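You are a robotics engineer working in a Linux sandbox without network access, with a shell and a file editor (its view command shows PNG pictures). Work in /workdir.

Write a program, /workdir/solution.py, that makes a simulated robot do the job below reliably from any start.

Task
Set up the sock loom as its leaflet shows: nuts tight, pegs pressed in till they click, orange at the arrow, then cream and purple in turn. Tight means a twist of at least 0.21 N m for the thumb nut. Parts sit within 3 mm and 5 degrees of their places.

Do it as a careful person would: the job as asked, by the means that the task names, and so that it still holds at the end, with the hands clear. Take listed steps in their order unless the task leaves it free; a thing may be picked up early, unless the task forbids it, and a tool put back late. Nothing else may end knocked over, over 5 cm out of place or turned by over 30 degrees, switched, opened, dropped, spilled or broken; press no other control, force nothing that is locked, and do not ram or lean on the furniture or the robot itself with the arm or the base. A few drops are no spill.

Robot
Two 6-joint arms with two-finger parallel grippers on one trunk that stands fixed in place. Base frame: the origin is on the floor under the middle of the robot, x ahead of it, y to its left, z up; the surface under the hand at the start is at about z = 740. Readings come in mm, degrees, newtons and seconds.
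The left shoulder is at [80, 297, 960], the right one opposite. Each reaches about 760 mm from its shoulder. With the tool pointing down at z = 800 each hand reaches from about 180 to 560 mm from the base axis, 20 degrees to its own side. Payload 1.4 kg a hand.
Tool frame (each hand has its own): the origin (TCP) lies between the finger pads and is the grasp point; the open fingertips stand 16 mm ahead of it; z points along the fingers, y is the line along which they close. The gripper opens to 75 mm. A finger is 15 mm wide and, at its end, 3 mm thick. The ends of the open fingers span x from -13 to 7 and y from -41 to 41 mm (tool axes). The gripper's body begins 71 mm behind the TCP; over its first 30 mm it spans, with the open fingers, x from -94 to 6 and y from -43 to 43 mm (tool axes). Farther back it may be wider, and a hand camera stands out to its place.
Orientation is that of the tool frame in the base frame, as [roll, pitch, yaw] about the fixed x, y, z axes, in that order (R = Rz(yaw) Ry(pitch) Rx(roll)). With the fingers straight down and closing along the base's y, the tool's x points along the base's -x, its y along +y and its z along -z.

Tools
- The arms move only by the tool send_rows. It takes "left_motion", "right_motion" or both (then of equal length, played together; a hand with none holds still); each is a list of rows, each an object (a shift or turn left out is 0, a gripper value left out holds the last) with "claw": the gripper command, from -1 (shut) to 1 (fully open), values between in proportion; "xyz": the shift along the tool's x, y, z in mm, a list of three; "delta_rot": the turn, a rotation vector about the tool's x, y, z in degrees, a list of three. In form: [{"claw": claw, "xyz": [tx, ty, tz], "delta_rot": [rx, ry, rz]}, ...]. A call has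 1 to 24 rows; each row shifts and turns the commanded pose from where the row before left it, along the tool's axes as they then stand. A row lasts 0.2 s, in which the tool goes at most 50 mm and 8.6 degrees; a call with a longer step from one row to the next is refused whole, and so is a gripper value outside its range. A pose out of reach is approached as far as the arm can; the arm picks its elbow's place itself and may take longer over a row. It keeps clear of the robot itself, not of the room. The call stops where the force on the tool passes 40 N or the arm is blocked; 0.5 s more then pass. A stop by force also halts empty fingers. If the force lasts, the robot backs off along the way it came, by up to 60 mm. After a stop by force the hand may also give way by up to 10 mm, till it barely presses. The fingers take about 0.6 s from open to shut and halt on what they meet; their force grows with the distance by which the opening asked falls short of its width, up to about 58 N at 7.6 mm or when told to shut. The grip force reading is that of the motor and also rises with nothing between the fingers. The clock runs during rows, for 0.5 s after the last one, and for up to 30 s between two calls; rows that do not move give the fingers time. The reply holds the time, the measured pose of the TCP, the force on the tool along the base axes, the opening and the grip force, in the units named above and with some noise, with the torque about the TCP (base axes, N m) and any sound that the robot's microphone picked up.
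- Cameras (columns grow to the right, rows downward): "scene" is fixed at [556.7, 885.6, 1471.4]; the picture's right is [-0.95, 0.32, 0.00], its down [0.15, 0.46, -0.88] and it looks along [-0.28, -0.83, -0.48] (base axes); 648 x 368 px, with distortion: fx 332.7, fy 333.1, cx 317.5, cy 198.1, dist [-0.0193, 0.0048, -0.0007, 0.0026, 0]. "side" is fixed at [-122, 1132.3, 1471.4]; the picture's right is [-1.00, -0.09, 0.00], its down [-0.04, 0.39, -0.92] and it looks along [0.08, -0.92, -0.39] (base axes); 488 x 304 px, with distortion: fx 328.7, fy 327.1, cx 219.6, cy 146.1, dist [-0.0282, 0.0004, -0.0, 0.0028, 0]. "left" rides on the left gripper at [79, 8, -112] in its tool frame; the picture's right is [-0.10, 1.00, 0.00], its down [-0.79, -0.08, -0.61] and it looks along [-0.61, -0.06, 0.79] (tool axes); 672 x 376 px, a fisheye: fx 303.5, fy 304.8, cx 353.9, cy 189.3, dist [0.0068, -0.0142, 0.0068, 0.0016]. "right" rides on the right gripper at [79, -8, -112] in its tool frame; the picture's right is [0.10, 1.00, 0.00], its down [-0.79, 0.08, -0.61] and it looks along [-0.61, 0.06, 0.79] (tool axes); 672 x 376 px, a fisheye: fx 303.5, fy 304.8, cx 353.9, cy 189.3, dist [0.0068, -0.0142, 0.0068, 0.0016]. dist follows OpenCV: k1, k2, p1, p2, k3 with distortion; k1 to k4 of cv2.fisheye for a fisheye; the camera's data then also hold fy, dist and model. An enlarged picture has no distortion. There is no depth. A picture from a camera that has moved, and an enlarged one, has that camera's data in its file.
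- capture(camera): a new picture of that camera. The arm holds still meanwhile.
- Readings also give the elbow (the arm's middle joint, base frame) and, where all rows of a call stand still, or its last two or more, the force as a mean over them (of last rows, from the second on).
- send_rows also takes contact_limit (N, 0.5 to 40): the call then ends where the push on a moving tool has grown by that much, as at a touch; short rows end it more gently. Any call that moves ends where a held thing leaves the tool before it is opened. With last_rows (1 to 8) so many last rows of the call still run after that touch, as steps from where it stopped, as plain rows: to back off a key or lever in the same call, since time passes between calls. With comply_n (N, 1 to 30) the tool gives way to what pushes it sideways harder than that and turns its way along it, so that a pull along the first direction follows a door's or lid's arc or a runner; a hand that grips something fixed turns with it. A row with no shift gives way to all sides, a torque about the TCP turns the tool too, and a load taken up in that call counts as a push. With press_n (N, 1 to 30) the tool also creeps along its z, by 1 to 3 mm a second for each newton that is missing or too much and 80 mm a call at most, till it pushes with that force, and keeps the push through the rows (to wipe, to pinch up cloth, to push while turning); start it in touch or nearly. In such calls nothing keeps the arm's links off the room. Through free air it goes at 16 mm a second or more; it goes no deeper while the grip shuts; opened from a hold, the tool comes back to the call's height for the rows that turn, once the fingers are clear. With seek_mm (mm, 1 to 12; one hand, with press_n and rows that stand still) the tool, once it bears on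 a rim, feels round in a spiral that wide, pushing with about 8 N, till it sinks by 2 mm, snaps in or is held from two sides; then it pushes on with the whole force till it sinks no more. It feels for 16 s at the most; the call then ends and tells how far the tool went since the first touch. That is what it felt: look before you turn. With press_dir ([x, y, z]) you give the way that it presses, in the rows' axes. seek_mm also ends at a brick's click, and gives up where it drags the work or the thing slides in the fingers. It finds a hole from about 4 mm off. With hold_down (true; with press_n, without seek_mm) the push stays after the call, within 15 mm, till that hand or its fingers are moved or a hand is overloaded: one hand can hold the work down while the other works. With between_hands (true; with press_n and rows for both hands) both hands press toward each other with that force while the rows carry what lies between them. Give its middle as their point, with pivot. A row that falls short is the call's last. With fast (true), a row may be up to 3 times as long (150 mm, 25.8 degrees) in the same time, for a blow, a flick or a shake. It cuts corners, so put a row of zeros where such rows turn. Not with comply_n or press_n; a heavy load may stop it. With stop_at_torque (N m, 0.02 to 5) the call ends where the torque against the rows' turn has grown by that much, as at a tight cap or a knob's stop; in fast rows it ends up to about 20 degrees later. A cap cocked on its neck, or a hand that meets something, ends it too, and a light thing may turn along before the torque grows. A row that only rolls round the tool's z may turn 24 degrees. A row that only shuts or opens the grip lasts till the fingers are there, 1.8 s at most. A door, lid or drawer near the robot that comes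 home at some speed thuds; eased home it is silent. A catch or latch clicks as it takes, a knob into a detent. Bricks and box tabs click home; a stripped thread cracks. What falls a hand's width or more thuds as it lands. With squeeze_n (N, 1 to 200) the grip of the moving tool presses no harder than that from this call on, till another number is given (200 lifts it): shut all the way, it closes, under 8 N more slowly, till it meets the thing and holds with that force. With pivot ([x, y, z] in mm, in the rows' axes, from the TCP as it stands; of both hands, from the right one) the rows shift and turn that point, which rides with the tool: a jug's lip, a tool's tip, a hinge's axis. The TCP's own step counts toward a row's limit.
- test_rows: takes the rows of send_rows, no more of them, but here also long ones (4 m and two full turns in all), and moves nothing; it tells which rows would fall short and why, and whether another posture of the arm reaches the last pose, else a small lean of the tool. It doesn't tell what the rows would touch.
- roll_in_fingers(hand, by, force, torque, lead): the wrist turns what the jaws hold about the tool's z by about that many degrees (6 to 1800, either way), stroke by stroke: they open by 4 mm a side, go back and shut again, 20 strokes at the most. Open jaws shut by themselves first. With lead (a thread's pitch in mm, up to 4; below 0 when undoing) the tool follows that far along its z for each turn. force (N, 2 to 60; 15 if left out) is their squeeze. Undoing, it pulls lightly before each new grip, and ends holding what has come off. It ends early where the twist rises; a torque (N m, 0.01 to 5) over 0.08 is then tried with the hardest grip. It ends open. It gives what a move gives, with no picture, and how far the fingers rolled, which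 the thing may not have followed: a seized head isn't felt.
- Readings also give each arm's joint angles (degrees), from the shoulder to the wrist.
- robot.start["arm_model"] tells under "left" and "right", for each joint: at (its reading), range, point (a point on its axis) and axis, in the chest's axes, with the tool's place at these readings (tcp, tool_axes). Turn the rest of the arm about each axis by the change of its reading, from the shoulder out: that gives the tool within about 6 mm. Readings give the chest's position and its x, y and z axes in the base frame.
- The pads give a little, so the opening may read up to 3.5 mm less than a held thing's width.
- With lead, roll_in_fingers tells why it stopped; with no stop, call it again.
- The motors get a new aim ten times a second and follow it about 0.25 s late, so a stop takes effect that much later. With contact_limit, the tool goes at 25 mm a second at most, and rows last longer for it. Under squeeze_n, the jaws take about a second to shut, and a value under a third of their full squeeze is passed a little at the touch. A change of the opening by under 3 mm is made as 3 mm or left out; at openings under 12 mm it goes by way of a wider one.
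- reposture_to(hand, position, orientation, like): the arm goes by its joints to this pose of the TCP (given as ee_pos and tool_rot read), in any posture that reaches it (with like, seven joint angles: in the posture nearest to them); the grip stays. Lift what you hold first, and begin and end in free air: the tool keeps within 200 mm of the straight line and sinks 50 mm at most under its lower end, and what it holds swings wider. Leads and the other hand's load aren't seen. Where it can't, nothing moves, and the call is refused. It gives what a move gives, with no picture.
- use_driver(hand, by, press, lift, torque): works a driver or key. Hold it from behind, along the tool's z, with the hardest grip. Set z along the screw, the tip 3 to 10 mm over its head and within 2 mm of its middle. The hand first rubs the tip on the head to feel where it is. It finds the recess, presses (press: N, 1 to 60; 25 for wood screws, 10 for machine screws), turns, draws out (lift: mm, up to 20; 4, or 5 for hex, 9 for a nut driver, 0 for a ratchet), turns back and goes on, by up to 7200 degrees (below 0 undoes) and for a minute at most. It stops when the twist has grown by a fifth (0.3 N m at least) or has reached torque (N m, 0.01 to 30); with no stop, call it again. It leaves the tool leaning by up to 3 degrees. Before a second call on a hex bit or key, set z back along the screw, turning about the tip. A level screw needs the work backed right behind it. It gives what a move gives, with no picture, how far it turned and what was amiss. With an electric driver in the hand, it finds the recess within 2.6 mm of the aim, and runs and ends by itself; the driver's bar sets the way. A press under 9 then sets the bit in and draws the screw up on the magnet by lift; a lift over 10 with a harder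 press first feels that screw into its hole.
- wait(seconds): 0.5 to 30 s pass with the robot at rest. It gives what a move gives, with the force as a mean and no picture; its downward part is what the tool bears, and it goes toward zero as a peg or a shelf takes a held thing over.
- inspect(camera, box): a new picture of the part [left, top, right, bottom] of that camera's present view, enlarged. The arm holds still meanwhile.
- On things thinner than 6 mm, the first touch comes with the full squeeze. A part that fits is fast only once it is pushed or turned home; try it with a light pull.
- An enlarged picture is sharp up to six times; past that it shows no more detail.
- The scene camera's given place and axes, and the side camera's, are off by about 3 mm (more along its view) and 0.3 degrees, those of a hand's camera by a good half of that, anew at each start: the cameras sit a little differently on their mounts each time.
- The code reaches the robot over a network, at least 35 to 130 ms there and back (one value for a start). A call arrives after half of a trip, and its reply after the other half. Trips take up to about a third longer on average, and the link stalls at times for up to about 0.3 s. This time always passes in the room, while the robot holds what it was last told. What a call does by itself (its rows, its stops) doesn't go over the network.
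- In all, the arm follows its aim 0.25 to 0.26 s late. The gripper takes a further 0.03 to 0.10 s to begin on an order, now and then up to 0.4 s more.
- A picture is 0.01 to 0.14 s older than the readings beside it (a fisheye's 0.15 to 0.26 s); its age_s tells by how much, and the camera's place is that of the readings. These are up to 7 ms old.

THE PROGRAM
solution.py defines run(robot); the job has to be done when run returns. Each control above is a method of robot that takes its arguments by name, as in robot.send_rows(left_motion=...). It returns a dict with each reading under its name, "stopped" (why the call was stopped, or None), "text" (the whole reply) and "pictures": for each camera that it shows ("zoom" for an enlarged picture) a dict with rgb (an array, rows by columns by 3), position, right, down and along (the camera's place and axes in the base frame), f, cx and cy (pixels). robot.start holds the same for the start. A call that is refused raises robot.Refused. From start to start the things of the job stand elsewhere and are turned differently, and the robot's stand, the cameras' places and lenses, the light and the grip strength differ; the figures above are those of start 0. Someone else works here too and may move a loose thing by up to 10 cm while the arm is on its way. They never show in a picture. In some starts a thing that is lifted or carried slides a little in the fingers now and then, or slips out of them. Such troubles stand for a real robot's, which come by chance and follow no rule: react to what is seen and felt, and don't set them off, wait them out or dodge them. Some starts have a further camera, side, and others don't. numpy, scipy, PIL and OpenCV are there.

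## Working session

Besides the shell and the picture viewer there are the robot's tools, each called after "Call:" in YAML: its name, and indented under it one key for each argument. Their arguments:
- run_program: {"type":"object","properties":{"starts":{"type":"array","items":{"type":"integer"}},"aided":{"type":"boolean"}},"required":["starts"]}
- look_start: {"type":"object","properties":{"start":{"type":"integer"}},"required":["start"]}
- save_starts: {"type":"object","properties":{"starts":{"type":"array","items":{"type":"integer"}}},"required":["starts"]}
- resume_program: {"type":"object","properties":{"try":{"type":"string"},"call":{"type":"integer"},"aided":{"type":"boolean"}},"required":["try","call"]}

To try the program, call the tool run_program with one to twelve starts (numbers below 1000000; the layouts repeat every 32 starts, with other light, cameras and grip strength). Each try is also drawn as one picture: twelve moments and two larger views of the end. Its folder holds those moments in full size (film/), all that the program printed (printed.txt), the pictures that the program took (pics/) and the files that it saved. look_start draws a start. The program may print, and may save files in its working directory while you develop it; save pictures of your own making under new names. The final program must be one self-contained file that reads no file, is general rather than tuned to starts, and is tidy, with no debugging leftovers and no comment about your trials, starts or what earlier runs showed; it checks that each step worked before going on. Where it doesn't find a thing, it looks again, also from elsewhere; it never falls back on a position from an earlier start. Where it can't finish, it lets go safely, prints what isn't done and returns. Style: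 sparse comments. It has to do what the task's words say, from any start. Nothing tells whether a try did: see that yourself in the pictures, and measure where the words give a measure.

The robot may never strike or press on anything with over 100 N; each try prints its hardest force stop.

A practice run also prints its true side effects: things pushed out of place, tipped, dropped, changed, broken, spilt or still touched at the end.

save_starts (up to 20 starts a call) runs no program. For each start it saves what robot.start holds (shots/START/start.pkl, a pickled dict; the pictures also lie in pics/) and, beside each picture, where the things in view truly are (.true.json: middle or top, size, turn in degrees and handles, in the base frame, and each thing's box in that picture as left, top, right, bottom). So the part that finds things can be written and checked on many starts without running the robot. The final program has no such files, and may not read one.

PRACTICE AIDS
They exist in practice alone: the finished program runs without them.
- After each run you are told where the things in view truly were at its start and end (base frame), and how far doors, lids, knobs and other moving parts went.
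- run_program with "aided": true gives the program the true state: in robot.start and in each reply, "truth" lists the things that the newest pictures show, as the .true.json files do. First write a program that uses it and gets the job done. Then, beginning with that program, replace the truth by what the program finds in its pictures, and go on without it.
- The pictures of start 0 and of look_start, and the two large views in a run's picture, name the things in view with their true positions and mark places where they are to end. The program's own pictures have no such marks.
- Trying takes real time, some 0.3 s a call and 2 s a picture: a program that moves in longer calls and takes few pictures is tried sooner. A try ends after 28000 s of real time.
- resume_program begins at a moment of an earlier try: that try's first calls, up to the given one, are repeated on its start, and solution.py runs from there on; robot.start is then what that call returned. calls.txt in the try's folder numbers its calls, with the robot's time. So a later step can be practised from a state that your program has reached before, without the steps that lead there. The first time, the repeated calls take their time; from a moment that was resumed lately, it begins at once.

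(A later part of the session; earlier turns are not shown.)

```bash
cd /workdir && ls && cat build.sh && wc -l src/*.py dbg.py dbg2.py
```

```text
__pycache__
arm0.py
build.sh
cal0.py
dbg.py
dbg2.py
ds.py
dv.py
f1.py
f2.py
f3.py
f4.py
f5.py
f6.py
f7.py
f8.py
kin.py
mont.py
old
ortho.py
p1.py
p2.py
p3.py
p4.py
pics
runs
shots
solution.py
src
start0
t1.py
truth.py
v
vw.py
x7.py
x8.py
x9.py
xc.py
xl.py
#!/bin/sh
cd /workdir; cat src/*.py "$@" > solution.py; python3 -m py_compile solution.py
  144 src/a_kin.py
  148 src/b_world.py
  174 src/c_view.py
  212 src/d_find.py
  318 src/e_arm.py
  208 src/f_plan.py
  430 src/g_job.py
   32 dbg.py
   47 dbg2.py
 1713 total
```

```bash
cd /workdir && cat src/a_kin.py src/b_world.py
```

```text
"""Sets up the sock loom: two bridges, two thumb nuts, then sixteen pegs, in the leaflet's order.

Lengths are mm and angles degrees. The scene frame has the base's axes and its origin under the loom's middle.
"""
import itertools
from collections import namedtuple

import cv2
import numpy as np
from numpy.linalg import norm
from scipy.spatial.transform import Rotation

UP = np.array([0.0, 0.0, 1.0])
DOWN = np.diag([-1.0, 1.0, -1.0])


class Trouble(Exception):
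    """A step did not work; the caller looks again and retries."""


def unit(v):
    return np.asarray(v, float) / norm(v, axis=-1, keepdims=True)


def expm(v):
    return Rotation.from_rotvec(v).as_matrix()


def logm(R):
    return Rotation.from_matrix(R).as_rotvec()


def rot(axis, degrees):
    a = np.radians(np.asarray(degrees, float))
    i = 'xyz'.index(axis)
    j, k = (i + 1) % 3, (i + 2) % 3
    R = np.zeros(a.shape + (3, 3))
    R[..., i, i] = 1
    R[..., j, j] = R[..., k, k] = np.cos(a)
    R[..., j, k], R[..., k, j] = -np.sin(a), np.sin(a)
    return R


def apply(R, v):
    return (R @ np.asarray(v, float)[..., None])[..., 0]


def place(p, R, points):
    return p[..., None, :] + points @ np.swapaxes(R, -1, -2)


def grid(*axes):
    return [g.ravel() for g in np.meshgrid(*[np.asarray(a, float) for a in axes], indexing='ij')]


def heading(v):
    return np.degrees(np.arctan2(v[..., 1], v[..., 0]))


def tool(yaw=0.0, lean=0.0, side=0.0):
    """Fingers down; a lean swings them towards yaw and lowers the camera, side tilts the closing line."""
    return rot('z', yaw) @ rot('x', side) @ rot('y', -np.asarray(lean, float)) @ DOWN


# ---------------------------------------------------------------- kinematics

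SIDE = {'left': 1.0, 'right': -1.0}
Q_LO = np.array([-148.0, -88, 20, -88, 2, -118])
Q_HI = np.array([173.0, 118, 175, 88, 178, 118])
TCP = np.array([44.0, 0, 166.3])


def foot(hand):
    return np.array([60.0, 300 * SIDE[hand], 960])


def chain(hand, q):
    s = SIDE[hand]
    R0 = rot('z', -s * q[..., 0])
    R1 = R0 @ rot('y', q[..., 1])
    R2 = R1 @ rot('y', q[..., 2] - 90)
    R3 = R2 @ rot('y', q[..., 3] - 90)
    R4 = R3 @ rot('x', s * (q[..., 4] - 90))
    R = R4 @ rot('z', s * q[..., 5]) @ DOWN
    shoulder = foot(hand) + R0 @ [20.0, 0, 0]
    elbow = shoulder + R1 @ [0, 0, 264.0]
    wrist = elbow + R2 @ [245.0, 0, 60]
    cuff = wrist + R3 @ [0, 0, -74.0]
    axes = [-s * R0[..., 2], R0[..., 1], R0[..., 1], R0[..., 1], s * R3[..., 0], s * R4[..., 2]]
    return cuff + R @ TCP, R, [foot(hand), shoulder, elbow, wrist, cuff, cuff], axes, (R1, R2, R3)


def fk(hand, q):
    return chain(hand, q)[:2]


def ik(hand, p, R):
    s = SIDE[hand]
    w = p - R @ TCP - foot(hand)
    yaw = heading(w)
    L = rot('z', -yaw) @ R @ DOWN
    pitch = np.arctan2(L[..., 0, 2], L[..., 2, 2])
    tilt = np.degrees(-np.arcsin(np.clip(L[..., 1, 2], -1, 1)))
    roll = np.degrees(np.arctan2(L[..., 1, 0], L[..., 1, 1]))
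    x = np.hypot(w[..., 0], w[..., 1]) - 20 + 74 * np.sin(pitch)
    z = w[..., 2] + 74 * np.cos(pitch)
    upper, fore, d = 264.0, np.hypot(245, 60), np.hypot(x, z)
    bend = np.arccos(np.clip((d * d - upper ** 2 - fore ** 2) / (2 * upper * fore), -1, 1))
    q1 = np.degrees(np.arctan2(x, z) - np.arctan2(fore * np.sin(bend), upper + fore * np.cos(bend)))
    q2 = np.degrees(bend + np.arctan2(60, 245))
    return np.stack([-s * yaw, q1, q2, np.degrees(pitch) - q1 - q2 + 180, 90 + s * tilt, s * roll], -1)


def gravity(hand, q):
    _, R, (_, shoulder, elbow, wrist, cuff, _), axes, _ = chain(hand, q)
    masses = [(1.2, (shoulder + elbow) / 2, 1), (1.0, (elbow + wrist) / 2, 2), (0.4, (wrist + cuff) / 2, 3),
              (0.9, cuff + R @ [10, 0, 50.0], 5)]
    torque = np.zeros(np.shape(q))
    for j, at in enumerate((shoulder, elbow, wrist, cuff, cuff), 1):
        arm = sum(0.0098 * mass * (centre - at) for mass, centre, last in masses if last >= j)
        torque[..., j] = arm[..., 0] * axes[j][..., 1] - arm[..., 1] * axes[j][..., 0]
    return torque


# The read pose is off the true one by joint errors (offset, sine, cosine, sag) and small link errors.
Q_MID = np.array([15.0, 35, 85, 50, 90, 0])
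LOOM_GUESS = np.array([490.0, -140, 0])
ERROR_SD = np.r_[2.5, 1.5, 1.0, 0.01, 2.5, 2.5, 1.5, 0.4, 3.0, 2.5, 1.5, 0.5, 3.0, 2.0, 1.5, 1.2, 2.5, 1.0, 1.5, 2.0,
                 3.0, 0.3, 0.3, 2.0, 120, 120, 5, [0.7] * 3, [1.5] * 3, [0.3] * 3, [2.0] * 9]
ORIGIN, AT_TOOL = slice(24, 27), slice(30, 33)
BOARD_DRIFT = np.r_[np.zeros(24), 0.35, 0.35, 0, 0, 0, 0.03, np.zeros(15)]


def true_pose(hand, q, errors):
    a = np.radians(q - Q_MID)
    terms = np.stack([np.ones_like(a), np.sin(a), np.cos(a) - 1, gravity(hand, q)], -1)
    shape = errors.shape[:-1]
    shift, lean, at_tool, twist, *at_links = np.moveaxis(errors[..., 24:].reshape(shape + (7, 3)), -2, 0)
    p, R, _, _, links = chain(hand, q + (terms * errors[..., :24].reshape(shape + (6, 4))).sum(-1))
    p = p + apply(R, at_tool) + sum(apply(L, d) for L, d in zip(links, at_links))
    lean = expm(np.radians(lean))
    return apply(lean, p - foot(hand)) + foot(hand) + shift - LOOM_GUESS, lean @ R @ expm(np.radians(twist))


# ---------------------------------------------------------------- the kit and the hand

TABLE_Z, MAT_Z, PLATE_Z, RACK_Z, RAIL_Z, STUD_Z = 740.0, 751.0, 759.0, 763.0, 771.0, 785.0


def mirrored(x0, x1, y0, y1, top):
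    return [(x0, x1, y0, y1, top), (x0, x1, -y1, -y0, top)]


MAT = (-198.7, 138.9, -409, 409, MAT_Z)
RACKS = mirrored(-165.4, 113.4, 255, 340, RACK_Z)
RAILS = [(-50, -22, -140, 140, RAIL_Z), (22, 50, -140, 140, RAIL_Z)]
PLATES = mirrored(-50, 50, 140, 205, PLATE_Z) + mirrored(-22, 22, 107, 140, PLATE_Z)
BRACKETS = mirrored(-58, -30, 186, 213, PLATE_Z) + mirrored(30, 58, 186, 213, PLATE_Z)
GROUND = np.array([(-240, 500, -900, 450, TABLE_Z), MAT] + RACKS + RAILS + PLATES + BRACKETS, float)
BACKDROP = np.array([(168, 500, -450, 330, 815), (192, 500, -130, 330, 1080)], float)
STUDS = np.array([(0, 173, STUD_Z), (0, -173, STUD_Z)])
RAIL_HOLES = np.array([(x, y, RAIL_Z) for x in (-33, 33) for y in range(90, -91, -30)])
RACK_HOLES = np.array([(x + 68 * k, s * y, RACK_Z) for s in (1, -1) for x, y in ((-145, 275), (-111, 320)) for k in range(4)])
HOLES = np.vstack([RAIL_HOLES, RACK_HOLES])


def lathe(*profile):
    t = np.radians(np.arange(0, 360, 15))
    return np.vstack([np.c_[r * np.cos(t), r * np.sin(t), np.full(len(t), z)] for z, r in profile])


def block(x0, x1, y0, y1, top, bottom):
    return np.stack(grid((x0, x1), (y0, y1), (bottom, top)), -1)


# Convex pieces. A peg's origin is its head's middle, with z towards the head; a bridge's is the top of its stud hole,
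# with x towards its peg hole; a nut's is the middle of its top.
PEG_TIP, PEG_COLLAR, HEAD, HOLE_SPAN = -45.8, -35.8, 6.5, 54.0
SHAPES = {
    'peg': [lathe((PEG_TIP, 3), (-44.6, 4.05), (PEG_COLLAR, 4.05)), lathe((PEG_COLLAR, 7.5), (-33.3, 7.5), (-31.3, 5.85)),
            lathe((-31.3, 5.85), (-6.3, 5.5)), lathe((-6.3, 5.5), (-3.8, HEAD), (3.7, HEAD), (5.6, 4.2), (6.2, 0.3))],
    'bridge': [block(-26, 66, -21.5, 21.5, 0, -12)],
    'nut': [lathe((-10, 13.85), (0, 13.85))]}


def beads(start, end, radius, count):
    return np.c_[np.linspace(start, end, count), np.full(count, radius)]


BEADS = {
    'peg': np.vstack([beads((0, 0, 0), (0, 0, -34), 7.2, 2), beads((0, 0, -7), (0, 0, -27), 5.8, 5), beads((0, 0, -42), 0, 4, 1)]),
    'bridge': np.vstack([beads((-20, y, -6), (60, y, -6), 6.5, 11) for y in (-15, 0, 15)]),
    'nut': np.c_[lathe((-7.5, 7))[::3], np.full(8, 7.5)]}


class Thing:
    def __init__(self, kind, colour, p, R, score=1.0, seen=1.0, fixed=False):
        self.kind, self.colour, self.p, self.R = kind, colour, np.array(p, float), R
        self.score, self.seen, self.fixed = score, seen, fixed

    def moved(self, p, R):
        return Thing(self.kind, self.colour, p, R, self.score, self.seen)

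    def carried(self, p, R):
        return self.moved(p + R @ self.p, R @ self.R)

    def within(self, p, R):
        return self.moved(R.T @ (self.p - p), R.T @ self.R)

    def standing(self):
        return self.kind == 'peg' and self.R[2, 2] > 0.8

    def at(self, *local):
        return self.p + self.R @ local

    def middle(self):
        return self.at(*{'peg': (0, 0, -19.8), 'bridge': (20, 0, -6), 'nut': (0, 0, -7)}[self.kind])

    def foot(self):
        return self.at(0, 0, {'peg': PEG_TIP, 'bridge': -12, 'nut': -15}[self.kind])

    def beads(self):
        return np.c_[place(self.p, self.R, BEADS[self.kind][:, :3]), BEADS[self.kind][:, 3]]


def floor_at(P):
    x, y = P[..., :1], P[..., 1:2]
    over = (x >= GROUND[:, 0]) & (x <= GROUND[:, 1]) & (y >= GROUND[:, 2]) & (y <= GROUND[:, 3])
    return np.where(over, GROUND[:, 4], TABLE_Z).max(-1)


def on_table(P, inset):
    return (P[..., 0] > -240 + inset) & (P[..., 0] < 172 - inset) & (P[..., 1] > -520 + inset) & (P[..., 1] < 450 - inset)


def rim(x0, x1, y0, y1, top):
    """Points along the free edges of a box's top, each with its outward normal."""
    corners = np.array([(x0, y0, top), (x1, y0, top), (x1, y1, top), (x0, y1, top)])
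    for a, b in zip(corners, np.roll(corners, -1, 0)):
        out = np.cross(unit(b - a), UP)
        yield from (np.r_[P, out] for P in np.linspace(a, b, int(norm(b - a) / 8) + 2)[1:-1] if floor_at(P + 3 * out) < top)


EDGES = np.array([edge for box in RACKS + RAILS + PLATES[:2] + [MAT] for edge in rim(*box)])


def box_gap(P, boxes):
    x, y, z = P[..., :1], P[..., 1:2], P[..., 2:]
    d = [np.maximum(boxes[:, 0] - x, x - boxes[:, 1]), np.maximum(boxes[:, 2] - y, y - boxes[:, 3]), z - boxes[:, 4]]
    outside = np.sqrt(sum(np.maximum(v, 0) ** 2 for v in d))
    return (outside + np.minimum(np.maximum(np.maximum(d[0], d[1]), d[2]), 0)).min(-1)


def bead_gap(P, things):
    studs = [beads(s - 3 * UP, s - 19 * UP, 3.5, 5) for s in STUDS]
    spheres = np.vstack(studs + [t.beads() for t in things])
    gap = np.full(P.shape[:-1], 40.0)
    low = P[..., 2] < spheres[:, 2].max() + 47
    if low.any():
        Q = P[low]
        near = spheres[np.all((spheres[:, :2] > Q[:, :2].min(0) - 47) & (spheres[:, :2] < Q[:, :2].max(0) + 47), 1)]
        squares = (Q ** 2).sum(1)[:, None] - 2 * Q @ near[:, :3].T + (near[:, :3] ** 2).sum(1)
        gap[low] = (np.sqrt(np.abs(squares)) - near[:, 3]).min(1, initial=40.0)
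    return gap


def finger(heights):
    """Corners of the finger's cross-sections, with y measured outwards from its pad."""
    z = np.asarray(heights, float)
    back = np.interp(z, (-60, -51, -46, -33, 0, 16), (-97, -97, -75, -50, -20, -7))
    thick = np.interp(z, (-50, -12, 0, 16), (22, 7, 4.7, 2.5))
    return np.vstack([np.c_[6 + (back - 6) * a, thick * b, z] for a in (0, 0.5, 1) for b in (0, 1)])


FINGER = finger((16, 11, 5, -2, -10, -21, -33, -46, -55))
HOUSING = np.vstack([block(-97, 6, -45, 45, -58, -100), block(-45, 6, -20, 20, -62, -100), block(73, 96, -20, 20, -103, -127)])


FINGER_OUTLINE = np.array([(6.3, 7.2, -13.7), (6.3, 5, -1.7), (6.3, 2.3, 14.3), (6.3, 0, 14.3), (-6.9, 0, 14.3), (-19.6, 0, -1.7)])


def hand_points(opening):
    sides = np.repeat([1, -1, 0], [len(FINGER), len(FINGER), len(HOUSING)])
    return np.vstack([FINGER, FINGER * [1, -1, 1], HOUSING]) + np.multiply.outer(opening, np.outer(sides, [0, 0.5, 0]))


def camera_mount(hand):
    s = SIDE[hand]
    axes = np.array([[-0.0975 * s, 0.9952, 0], [-0.7867, -0.077 * s, -0.6126], [-0.6097, -0.0597 * s, 0.7903]])
    return np.array([79.05, 7.77 * s, -112.4]), expm(logm(axes.T))
```

```bash
cd /workdir && cat src/c_view.py src/d_find.py
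```

```text
# ---------------------------------------------------------------- pictures

MAT_HUE = np.array([-0.1, 0.05])
CONTRAST = np.array([[0.33, 1.5, 0.6], [0.33, 0, -1.2], [0.33, -1.5, 0.6]], np.float32)


def sample(image, uv):
    flat = np.asarray(uv, np.float32).reshape(-1, 2)
    padded = np.pad(flat, ((0, -len(flat) % 512 + 512), (0, 0))).reshape(-1, 512, 2)
    out = cv2.remap(image, padded, None, cv2.INTER_LINEAR, borderMode=cv2.BORDER_REPLICATE)
    return out.reshape((-1,) + image.shape[2:])[:len(flat)].reshape(np.shape(uv)[:-1] + image.shape[2:])


def ramp(value, zero, one):
    return np.clip((value - zero) / (one - zero), 0, 1)


class View:
    def __init__(self, picture, mount, opening):
        self.rgb = cv2.GaussianBlur(picture['rgb'].astype(np.float32), (0, 0), 0.8)
        self.f, self.centre = picture['f'], np.array([picture['cx'], picture['cy']])
        self.pos, self.axes = mount
        free = np.zeros(self.rgb.shape[:2], np.uint8)
        free[3:-3, 3:-3] = 1
        pieces = [(finger(z) + [0, opening / 2, 0]) * [1, s, 1] for z in ((16, 0, -12), (-12, -33, -60)) for s in (1, -1)]
        for piece in pieces + [block(-97, 8, -62, 62, -60, -100)]:
            cv2.fillConvexPoly(free, cv2.convexHull(self.project(piece).astype(np.int32)), 0)
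        self.free = cv2.erode(free, np.ones((int(self.f / 45) | 1,) * 2, np.uint8)).astype(np.float32)

    def balance(self, tint):
        """Takes the camera's colour cast from the mat, if enough of it shows, and returns it."""
        logs = np.log(self.rgb + 8)
        hue = logs[..., ::2] - logs[..., 1:2] - MAT_HUE
        P = np.stack(grid(range(-195, 135, 8), range(-400, 400, 8), [MAT_Z]), -1)
        seen = sample(hue, self.project(P[self.sees(P) & (floor_at(P) == MAT_Z)]))
        seen = seen[(np.abs(seen).max(1, initial=0) < 0.2) & (seen[:, 0] - seen[:, 1] < 0.17)]
        tint = np.median(seen, 0) if len(seen) > 100 else tint
        red, blue = np.moveaxis((hue - tint + MAT_HUE).astype(np.float32), -1, 0)
        warm = red - blue
        self.like = {
            'purple': ramp(red + blue, 0.1, 0.45) * ramp(blue, 0, 0.12), 'orange': ramp(red, 0.4, 0.6) * ramp(blue, -0.3, -0.5),
            'cream': ramp(warm, -0.08, 0.03) * ramp(warm, 0.5, 0.35) * ramp(red + blue, 0.1, 0),
            'brass': np.maximum(ramp(blue, -0.5, -0.8) * ramp(red, 0.55, 0.4), ramp(self.rgb[..., :2].min(2), 225, 245)),
            'brown': ramp(red, 0.02, 0.12) * ramp(red + blue, -0.1, -0.03) * ramp(blue, 0.15, 0.03) * ramp(red, 0.7, 0.55)}
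        return tint

    def scale(self, P):
        return self.f / max((P - self.pos) @ self.axes[:, 2], 30.0)

    def project(self, P):
        X = (P - self.pos) @ self.axes
        return X[..., :2] / np.maximum(X[..., 2:], 1.0) * self.f + self.centre

    def sees(self, P):
        return sample(self.free, self.project(P)) > 0.99

    def on_plane(self, uv, z):
        d = (np.asarray(uv, float) - self.centre) / self.f
        ray = np.concatenate([d, np.ones(d.shape[:-1] + (1,))], -1) @ self.axes.T
        return self.pos + ray * ((z - self.pos[2]) / np.minimum(ray[..., 2:], -1e-3))


def pixel_jacobian(f, pos, axes, P, pivot):
    """Pixels of P, and how they move as P shifts and turns about pivot."""
    X = (P - pos) @ axes
    depth = np.maximum(X[:, 2], 30.0)
    uv = X[:, :2] / depth[:, None]
    D = np.zeros((len(P), 2, 3))
    D[:, 0, 0] = D[:, 1, 1] = 1
    D[:, :, 2] = -uv
    D = D * (f / depth)[:, None, None] @ axes.T
    return uv * f, np.concatenate([D, np.cross((P - pivot)[:, None], D)], 2)


def dark_spots(view):
    red = view.rgb[..., 0]
    size = int(np.clip(15 * view.f / max(view.pos[2] - RAIL_Z, 90), 15, 121)) | 1
    ground = cv2.morphologyEx(red, cv2.MORPH_CLOSE, np.ones((size, size), np.uint8))
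    t = np.radians(np.arange(0, 360, 15))
    spots = []
    for level in (0.62, 0.75):
        for contour in cv2.findContours((red < level * ground).astype(np.uint8), cv2.RETR_LIST, cv2.CHAIN_APPROX_NONE)[0]:
            area = cv2.contourArea(contour)
            if not 15 < area < size * size or len(contour) < 8:
                continue
            (x, y), (a, b), turn = cv2.fitEllipse(contour)
            known = any(np.hypot(x - s[0], y - s[1]) < a / 2 for s in spots)
            if known or abs(area / (np.pi * a * b / 4 + 1e-9) - 1) > 0.08 or a < 0.33 * b:
                continue
            pad = 3 + 0.08 * a
            ring = np.c_[(a / 2 + pad) * np.cos(t), (b / 2 + pad) * np.sin(t)] @ rot('z', turn)[:2, :2].T + [x, y]
            rim = sample(view.rgb, ring)
            inside = ring.min() > 0 and np.all(ring.max(0) < np.array(red.shape[::-1]) - 1)
            if inside and np.all(rim[:, 0] > 0.93 * rim[:, 2]) and rim[:, 0].min() > 0.55 * np.median(rim[:, 0]):
                spots.append((x, y, b))
    return np.array(spots).reshape(-1, 3)


def hole_misfit(view, seen, holes):
    """How the holes' pixels move with the camera, and how far off they are, both in units of their noise."""
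    uv, J = pixel_jacobian(view.f, view.pos, view.axes, holes, view.pos)
    return -J.reshape(-1, 6) / 0.3, (seen - view.centre - uv).ravel() / 0.3


def edge_misfit(view, cov, reach):
    """The same for the top edges of the bright wood and the dark mat, where they are foreseen well enough."""
    P, out = EDGES[:, :3], EDGES[:, 3:]
    sight = unit(view.pos - P)
    useful = view.sees(P) & (sight[:, 2] > 0.45) & ((P[:, 2] > MAT_Z) | ((sight * out).sum(1) < -0.05))
    P, out = P[useful], out[useful]
    uv, J = pixel_jacobian(view.f, view.pos, view.axes, P, view.pos)
    normals = unit(apply(J[..., :3], np.cross(UP, out)))[:, ::-1] * [1, -1]
    scale = (normals * apply(J[..., :3], out)).sum(1)
    J = -np.einsum('ij,ijk->ik', normals, J) / scale[:, None]
    t = np.arange(-reach - 0.4, reach + 0.41, 0.1)
    light = sample(view.rgb[..., 0], view.project(P[:, None] + t[:, None] * out[:, None])) + 14
    drop = (light[:, :-8] - light[:, 8:]) / light.max(1, keepdims=True) * np.where(P[:, 2:] > MAT_Z, 1, -1)
    k = drop.argmax(1)
    good = (drop.max(1) > 0.05 * np.abs(scale).clip(1, 3)) & (k > 0) & (k < drop.shape[1] - 1) & ((J @ cov * J).sum(1) < 2.5 ** 2)
    noise = np.hypot(0.5, 0.8 / scale)
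    return (J / noise[:, None])[good], (t[k + 4] / noise)[good]


def match_holes(view, cov, spots):
    """Pairs dark spots with the kit's holes, growing each guess as far as one camera pose explains it."""
    info = np.linalg.inv(cov)

    def predict(d, P):
        pos = view.pos + d[:3]
        uv, J = pixel_jacobian(view.f, pos, expm(d[3:]) @ view.axes, P, pos)
        return uv + view.centre, -J

    def fit(pairs, d, steps):
        seen, holes = np.array(pairs).T
        for _ in range(steps):
            uv, J = predict(d, HOLES[holes])
            J, r = J.reshape(-1, 6) / 0.3, (spots[seen, :2] - uv).ravel() / 0.3
            post = np.linalg.inv(info + J.T @ J)
            step = post @ (J.T @ r - info @ d)
            step /= max(1.0, norm(step[3:]) / 0.2)
            d = d + step
        return d, post, np.sum((r - J @ step) ** 2) + d @ info @ d

    def distances(d, post):
        uv, J = predict(d, HOLES)
        S = J @ post @ J.transpose(0, 2, 1)
        S = S + np.eye(2) * (0.6 + 0.05 * np.sqrt(S[:, 0, 0] + S[:, 1, 1]))[:, None, None] ** 2
        r = spots[:, None, :2] - uv
        m = np.einsum('ijk,jkl,ijl->ij', r, np.linalg.inv(S), r)
        m[:, (HOLES - view.pos - d[:3]) @ view.axes[:, 2] < 40] = np.inf
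        return m, np.log(np.linalg.det(S))

    first = distances(np.zeros(6), cov)[0]
    guesses = []
    for i in np.argsort(1e3 * (first.min(1) > 16) - spots[:, 2])[::max(1, len(spots) // 5)]:
        for j in np.nonzero(first[i] < 16)[0]:
            if any((i, j) in pairs for _, pairs in guesses):
                continue
            pairs, d = [(i, j)], np.zeros(6)
            while True:
                d, post, misfit = fit(pairs, d, 3 if len(pairs) < 3 else 1)
                m, spread = distances(d, post)
                m[[a for a, _ in pairs]] = m[:, [b for _, b in pairs]] = np.inf
                if misfit > 60 + 8 * len(pairs) or m.min() > 14:
                    break
                pairs.append(np.unravel_index(np.where(m <= 14, m + spread, np.inf).argmin(), m.shape))
            d, post, misfit = fit(pairs, d, 3)
            guesses.append((9 * len(pairs) - misfit / 2 + np.linalg.slogdet(post @ info)[1] / 2, pairs))
    guesses.sort(key=lambda g: -g[0])
    if not guesses or any(score > guesses[0][0] - 5 and not set(pairs) & set(guesses[0][1]) for score, pairs in guesses[1:]):
        return 0.0, []
    return guesses[0]


# ---------------------------------------------------------------- finding things

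PEG_COLOURS = ('orange', 'purple', 'cream')
LEAST = {'orange': 0.42, 'purple': 0.42, 'cream': 0.6, 'brass': 0.55, 'brown': 0.5}


def outline(view, pieces, step):
    """Points along the silhouette of convex pieces, and their outward normals in the picture."""
    hulls = []
    for P in pieces:
        uv = view.project(P)
        order = cv2.convexHull(uv.astype(np.float32), returnPoints=False)[:, 0]
        side = np.roll(uv[order], -1, 0) - uv[order]
        length = norm(side, axis=1) + 1e-9
        hulls.append((P[order], uv[order], side[:, ::-1] * [1, -1] / length[:, None], length))
    points, normals = [], []
    for P, _, out, length in hulls:
        ends = np.cumsum(length)
        along = np.arange(step / 2, min(ends[-1], 4000), step)
        k = np.searchsorted(ends, along)
        Q = P[k] + (np.roll(P, -1, 0) - P)[k] * (1 - (ends[k] - along) / length[k])[:, None]
        beside = view.project(Q) + 1.5 * out[k]
        bare = np.all([(beside @ n.T - (uv * n).sum(1)).max(1) > 0 for _, uv, n, _ in hulls], 0)
        points.append(Q[bare])
        normals.append(out[k][bare])
    return np.vstack(points), np.vstack(normals)


def find_edges(view, P, normals, reach, colour):
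    """Along each normal: the offset of the likeliest edge of something of this colour, its strength and its sidedness."""
    t = np.arange(-int(reach) - 3, int(reach) + 4)
    uv = view.project(P)[:, None] + normals[:, None] * t[:, None]
    S, like = sample(view.rgb, uv) + 14, sample(view.like[colour], uv)
    slope = norm((S[:, 2:] - S[:, :-2]) / S.mean(1, keepdims=True) @ CONTRAST, axis=2)
    before, here, after = slope[:, 1:-3], slope[:, 2:-2], slope[:, 3:-1]
    inside, outside = like[:, :-6], like[:, 6:]
    merit = here / (here + 0.1) * (here >= before) * (here > after) * (0.3 + inside) * (1.3 - 0.8 * outside)
    pick = np.arange(len(P)), (merit * np.exp(-0.5 * (t[3:-3] / reach) ** 2)).argmax(1)
    bulge = np.maximum(2 * here[pick] - before[pick] - after[pick], 1e-6)
    offset = t[3:-3][pick[1]] + np.clip(0.5 * (after[pick] - before[pick]) / bulge, -0.5, 0.5)
    return offset, ramp(here[pick], 0.015, 0.08) * (merit[pick] > 0), (inside - outside)[pick]


def fit(view, thing, shift_sd, turn_sd, reaches=(5, 3, 2, 1.2, 0.8), axes=np.eye(3)):
    """Moves the thing's silhouette onto the picture's edges; the score is the share of it that finds them."""
    scale = view.scale(thing.middle())
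    spread = np.zeros((6, 6))
    spread[:3, :3], spread[3:, 3:] = axes * shift_sd, axes * np.radians(turn_sd)
    found, x = Thing(thing.kind, thing.colour, thing.p, thing.R, 0.0), np.zeros(6)
    for reach in reaches:
        P, normals = outline(view, [place(found.p, found.R, s) for s in SHAPES[thing.kind]], max(1.5, 1.2 * scale))
        seen = view.sees(P)
        found.seen = seen.mean() if len(P) else 0.0
        if found.seen < 0.4:
            return found
        P, normals, reach = P[seen], normals[seen], max(2.0, reach * scale)
        offset, strength, _ = find_edges(view, P, normals, reach, thing.colour)
        J = np.einsum('ij,ijk->ik', normals, pixel_jacobian(view.f, view.pos, view.axes, P, found.p)[1]) @ spread
        step, noise = np.zeros(6), max(0.7, 0.3 * scale)
        for width in (reach, reach / 2, reach / 3, reach / 4):
            weight = strength / (1 + ((offset - J @ step) / max(width, noise)) ** 2) ** 2 / (1.5 * noise) ** 2
            step = np.linalg.solve(J.T * weight @ J + np.eye(6), J.T * weight @ offset - x)
        x = x + step
        found.p, found.R = thing.p + (spread @ x)[:3], expm((spread @ x)[3:]) @ thing.R
    core = found.beads()[:, :3]
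    core = core[view.sees(core)]
    colour = sample(view.like[thing.colour], view.project(core)).mean() if len(core) else 0.0
    found.score = np.mean(strength * np.exp(-0.5 * ((offset - J @ step) / noise) ** 2)) * ramp(colour, 0.15, 0.6)
    return found


def peg_frame(towards_ball):
    z = unit(towards_ball)
    x = unit(np.cross([0.36, 0.48, 0.8], z))
    return np.array([x, np.cross(z, x), z]).T


def on_floor(view, uv, height):
    for z in (RAIL_Z, RACK_Z, PLATE_Z, MAT_Z, TABLE_Z):
        P = view.on_plane(uv, z + height)
        if floor_at(P) >= z:
            break
    return P


def bars(view, colours):
    """Middles, directions and colours of peg-sized bars in the picture, as seen from above."""
    corners = view.on_plane(np.argwhere(view.free[::24, ::24])[:, ::-1] * 24, MAT_Z + 7)[:, :2]
    low = np.clip(np.maximum(corners.min(0), view.pos[:2] - 300), (-260, -500), (100, 400))
    high = np.maximum(np.minimum(np.minimum(corners.max(0), view.pos[:2] + 300), (185, 470)), low + 60)
    X, Y = np.meshgrid(np.arange(low[0], high[0]), np.arange(low[1], high[1]))
    P = np.stack([X, Y, np.full(X.shape, MAT_Z + 7)], -1)
    uv = view.project(P)
    over_table = on_table(view.on_plane(uv, TABLE_Z + 7), -4)
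    valid = (view.sees(P) & over_table & (unit(view.pos - P)[..., 2] > 0.6)).astype(np.float32)
    image = np.log(sample(view.rgb, uv) + 14) @ CONTRAST
    gx, gy = (cv2.Sobel(image, -1, a, 1 - a, scale=0.25) for a in (1, 0))
    xx, xy, yy = (gx * gx).sum(2), (gx * gy).sum(2), (gy * gy).sum(2)
    likes = [sample(view.like[c], uv) * valid for c in colours]
    U, V = np.meshgrid(np.arange(-32, 33), np.arange(-32, 33))
    angles, scores = np.radians(np.arange(0, 180, 9)), []
    for a in angles:
        c, s = float(np.cos(a)), float(np.sin(a))
        along, across = U * c + V * s, V * c - U * s

        def mean(values, mask):
            return cv2.filter2D(values, -1, mask.astype(np.float32) / mask.sum(), borderType=cv2.BORDER_CONSTANT)

        def edges(i, j):
            slope = np.sqrt(np.abs(xx * i * i + 2 * xy * i * j + yy * j * j)) - 0.5 * np.sqrt(np.abs(xx * j * j - 2 * xy * i * j + yy * i * i))
            return cv2.dilate(slope.clip(0) / (slope.clip(0) + 0.06) * valid, np.ones((3, 3), np.uint8))

        flank, end = edges(-s, c), edges(c, s)
        flanks = np.minimum(*[mean(flank, (np.abs(along) < 20) & (np.abs(across - d) < 0.8)) for d in (6, -6)])
        ends = np.minimum(*[mean(end, (np.abs(along - d) < 1.5) & (np.abs(across) < 3)) for d in (26, -26)])
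        scores.append([(flanks + 0.5 * ends) * mean(like, (np.abs(along) < 24) & (np.abs(across) < 3.5)) for like in likes])
    scores = np.array(scores).reshape((-1,) + X.shape)
    best = scores.max(0)
    peaks = np.argwhere((best > 0.4) & (best == cv2.dilate(best, np.ones((11, 11), np.uint8))))
    for i, j in sorted(peaks, key=lambda peak: -best[tuple(peak)])[:22]:
        a, colour = divmod(scores[:, i, j].argmax(), len(colours))
        yield P[i, j], np.array([np.cos(angles[a]), np.sin(angles[a]), 0]), colours[colour]


def lying_peg(view, middle, way, colour):
    head, collar = on_floor(view, view.project(middle + 19 * way), HEAD), on_floor(view, view.project(middle - 15 * way), 7.5)
    return fit(view, Thing('peg', colour, head, peg_frame(head - collar)), (4, 4, 0.4), (1.5, 1.5, 10))


def tilted(view, level):
    """The thing as found lying level, unless it fits clearly better when propped up on something."""
    if not 0.7 * LEAST[level.colour] < level.score < 0.85:
        return level
    free = fit(view, level, (5, 5, 4), (14, 14, 8), (5, 3, 2, 1.2, 0.8))
    ray = (view.pos - free.middle()) / (view.pos - free.middle())[2]
    spheres = free.beads()
    free.p = free.p - ray * (box_gap(spheres[:, :3], GROUND) - spheres[:, 3] + 0.4).min()
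    free = fit(view, free, (2, 2, 0.5), (6, 6, 4), (2, 1.2, 0.8))
    return free if free.score > level.score + 0.08 and norm(logm(free.R @ level.R.T)[:2]) < 0.6 else level


def peg_in(hole, colour, score=1.0):
    return Thing('peg', colour, hole - PEG_COLLAR * UP, np.eye(3), score)


def standing_peg(view, hole):
    core = view.project(peg_in(hole, None).beads()[:7, :3])
    colour = next((c for c in PEG_COLOURS[:2] if sample(view.like[c], core).mean() > 0.5), 'cream')
    return peg_in(hole, colour, max(0.01, fit(view, peg_in(hole, colour), (0.8, 0.8, 1), (1, 1, 1), (2.5, 1.5, 1, 0.8)).score))


def blobs(view, colour, width, z):
    size = int(width * view.f / max(view.pos[2] - z, 100)) | 1
    mask = cv2.morphologyEx(((view.like[colour] > 0.5) * view.free).astype(np.uint8), cv2.MORPH_OPEN, np.ones((size, size), np.uint8))
    for contour in cv2.findContours(mask, cv2.RETR_EXTERNAL, cv2.CHAIN_APPROX_NONE)[0]:
        (x, y), (a, b), turn = cv2.minAreaRect(view.on_plane(contour[:, 0], z)[:, :2].astype(np.float32))
        if on_table(np.array([x, y]), 0):
            yield np.array([x, y, z]), max(a, b), min(a, b), turn + 90 * (b > a)


def lying_nut(view, middle):
    return fit(view, Thing('nut', 'brass', on_floor(view, view.project(middle), 10) + 5 * UP, np.eye(3)), (5, 5, 0.4), (1, 1, 1))


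def lying_bridge(view, middle, turn):
    guess = Thing('bridge', 'brown', on_floor(view, view.project(middle), 6) + rot('z', turn) @ [-20, 0, 6], rot('z', turn))
    found = tilted(view, fit(view, guess, (6, 6, 0.4), (1, 1, 8), (9, 6, 4, 2, 1.2, 0.8)))
    ways = [found, found.moved(found.at(40, 0, 0), found.R @ rot('z', 180))]
    return min(ways, key=lambda t: hole_shade(view, t.p, t.R, 3.8) + hole_shade(view, t.at(HOLE_SPAN, 0, 0), t.R, 4.2))


def lying_thing(view, kind, colour, middle, way):
    if kind == 'bridge':
        return lying_bridge(view, middle, heading(way))
    if kind == 'nut':
        return tilted(view, lying_nut(view, middle))
    return max((tilted(view, lying_peg(view, middle, s * way, colour)) for s in (1, -1)), key=lambda t: t.score)


def hole_shade(view, p, R, radius):
    """Brightness within a would-be hole against that round it."""
    inner, outer = (sample(view.rgb, view.project(place(p, R, lathe((0, r))))).mean() + 5 for r in (0.55 * radius, radius + 2.5))
    return inner / outer


def overlap(a, b):
    A, B = a.beads(), b.beads()
    return (A[:, None, 3] + B[:, 3] - norm(A[:, None, :3] - B[:, :3], axis=2)).max()


def alike(a, b):
    return a.colour == b.colour and norm(a.p - b.p) < 8


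def lying_things(view, known):
    guesses = [(t.kind, t.colour, t.middle(), t.R[:, 2 if t.kind == 'peg' else 0]) for t in known]
    guesses += [('peg', colour, middle, way) for middle, way, colour in bars(view, PEG_COLOURS)]
    for middle, length, width, _ in blobs(view, 'brass', 4, MAT_Z + 8):
        if 14 < width and length < 75:
            guesses.append(('nut', 'brass', middle, UP))
    for middle, length, width, turn in blobs(view, 'brown', 12, MAT_Z + 8):
        if 25 < width < 75 and 60 < length < 125:
            guesses.append(('bridge', 'brown', middle, rot('z', turn)[:, 0]))
    kept = []
    for thing in sorted((lying_thing(view, *guess) for guess in guesses), key=lambda t: -t.score * (1 + t.seen)):
        if any(t.colour == thing.colour and norm(t.middle() - thing.middle()) < 7 for t in known):
            credible = thing.score > LEAST[thing.colour] - 0.1 and thing.seen > 0.6
        else:
            credible = thing.score > LEAST[thing.colour] and thing.seen > 0.9
        if credible and on_table(thing.middle(), 3) and all(overlap(thing, other) < 5 for other in kept):
            kept.append(thing)
    return kept
```

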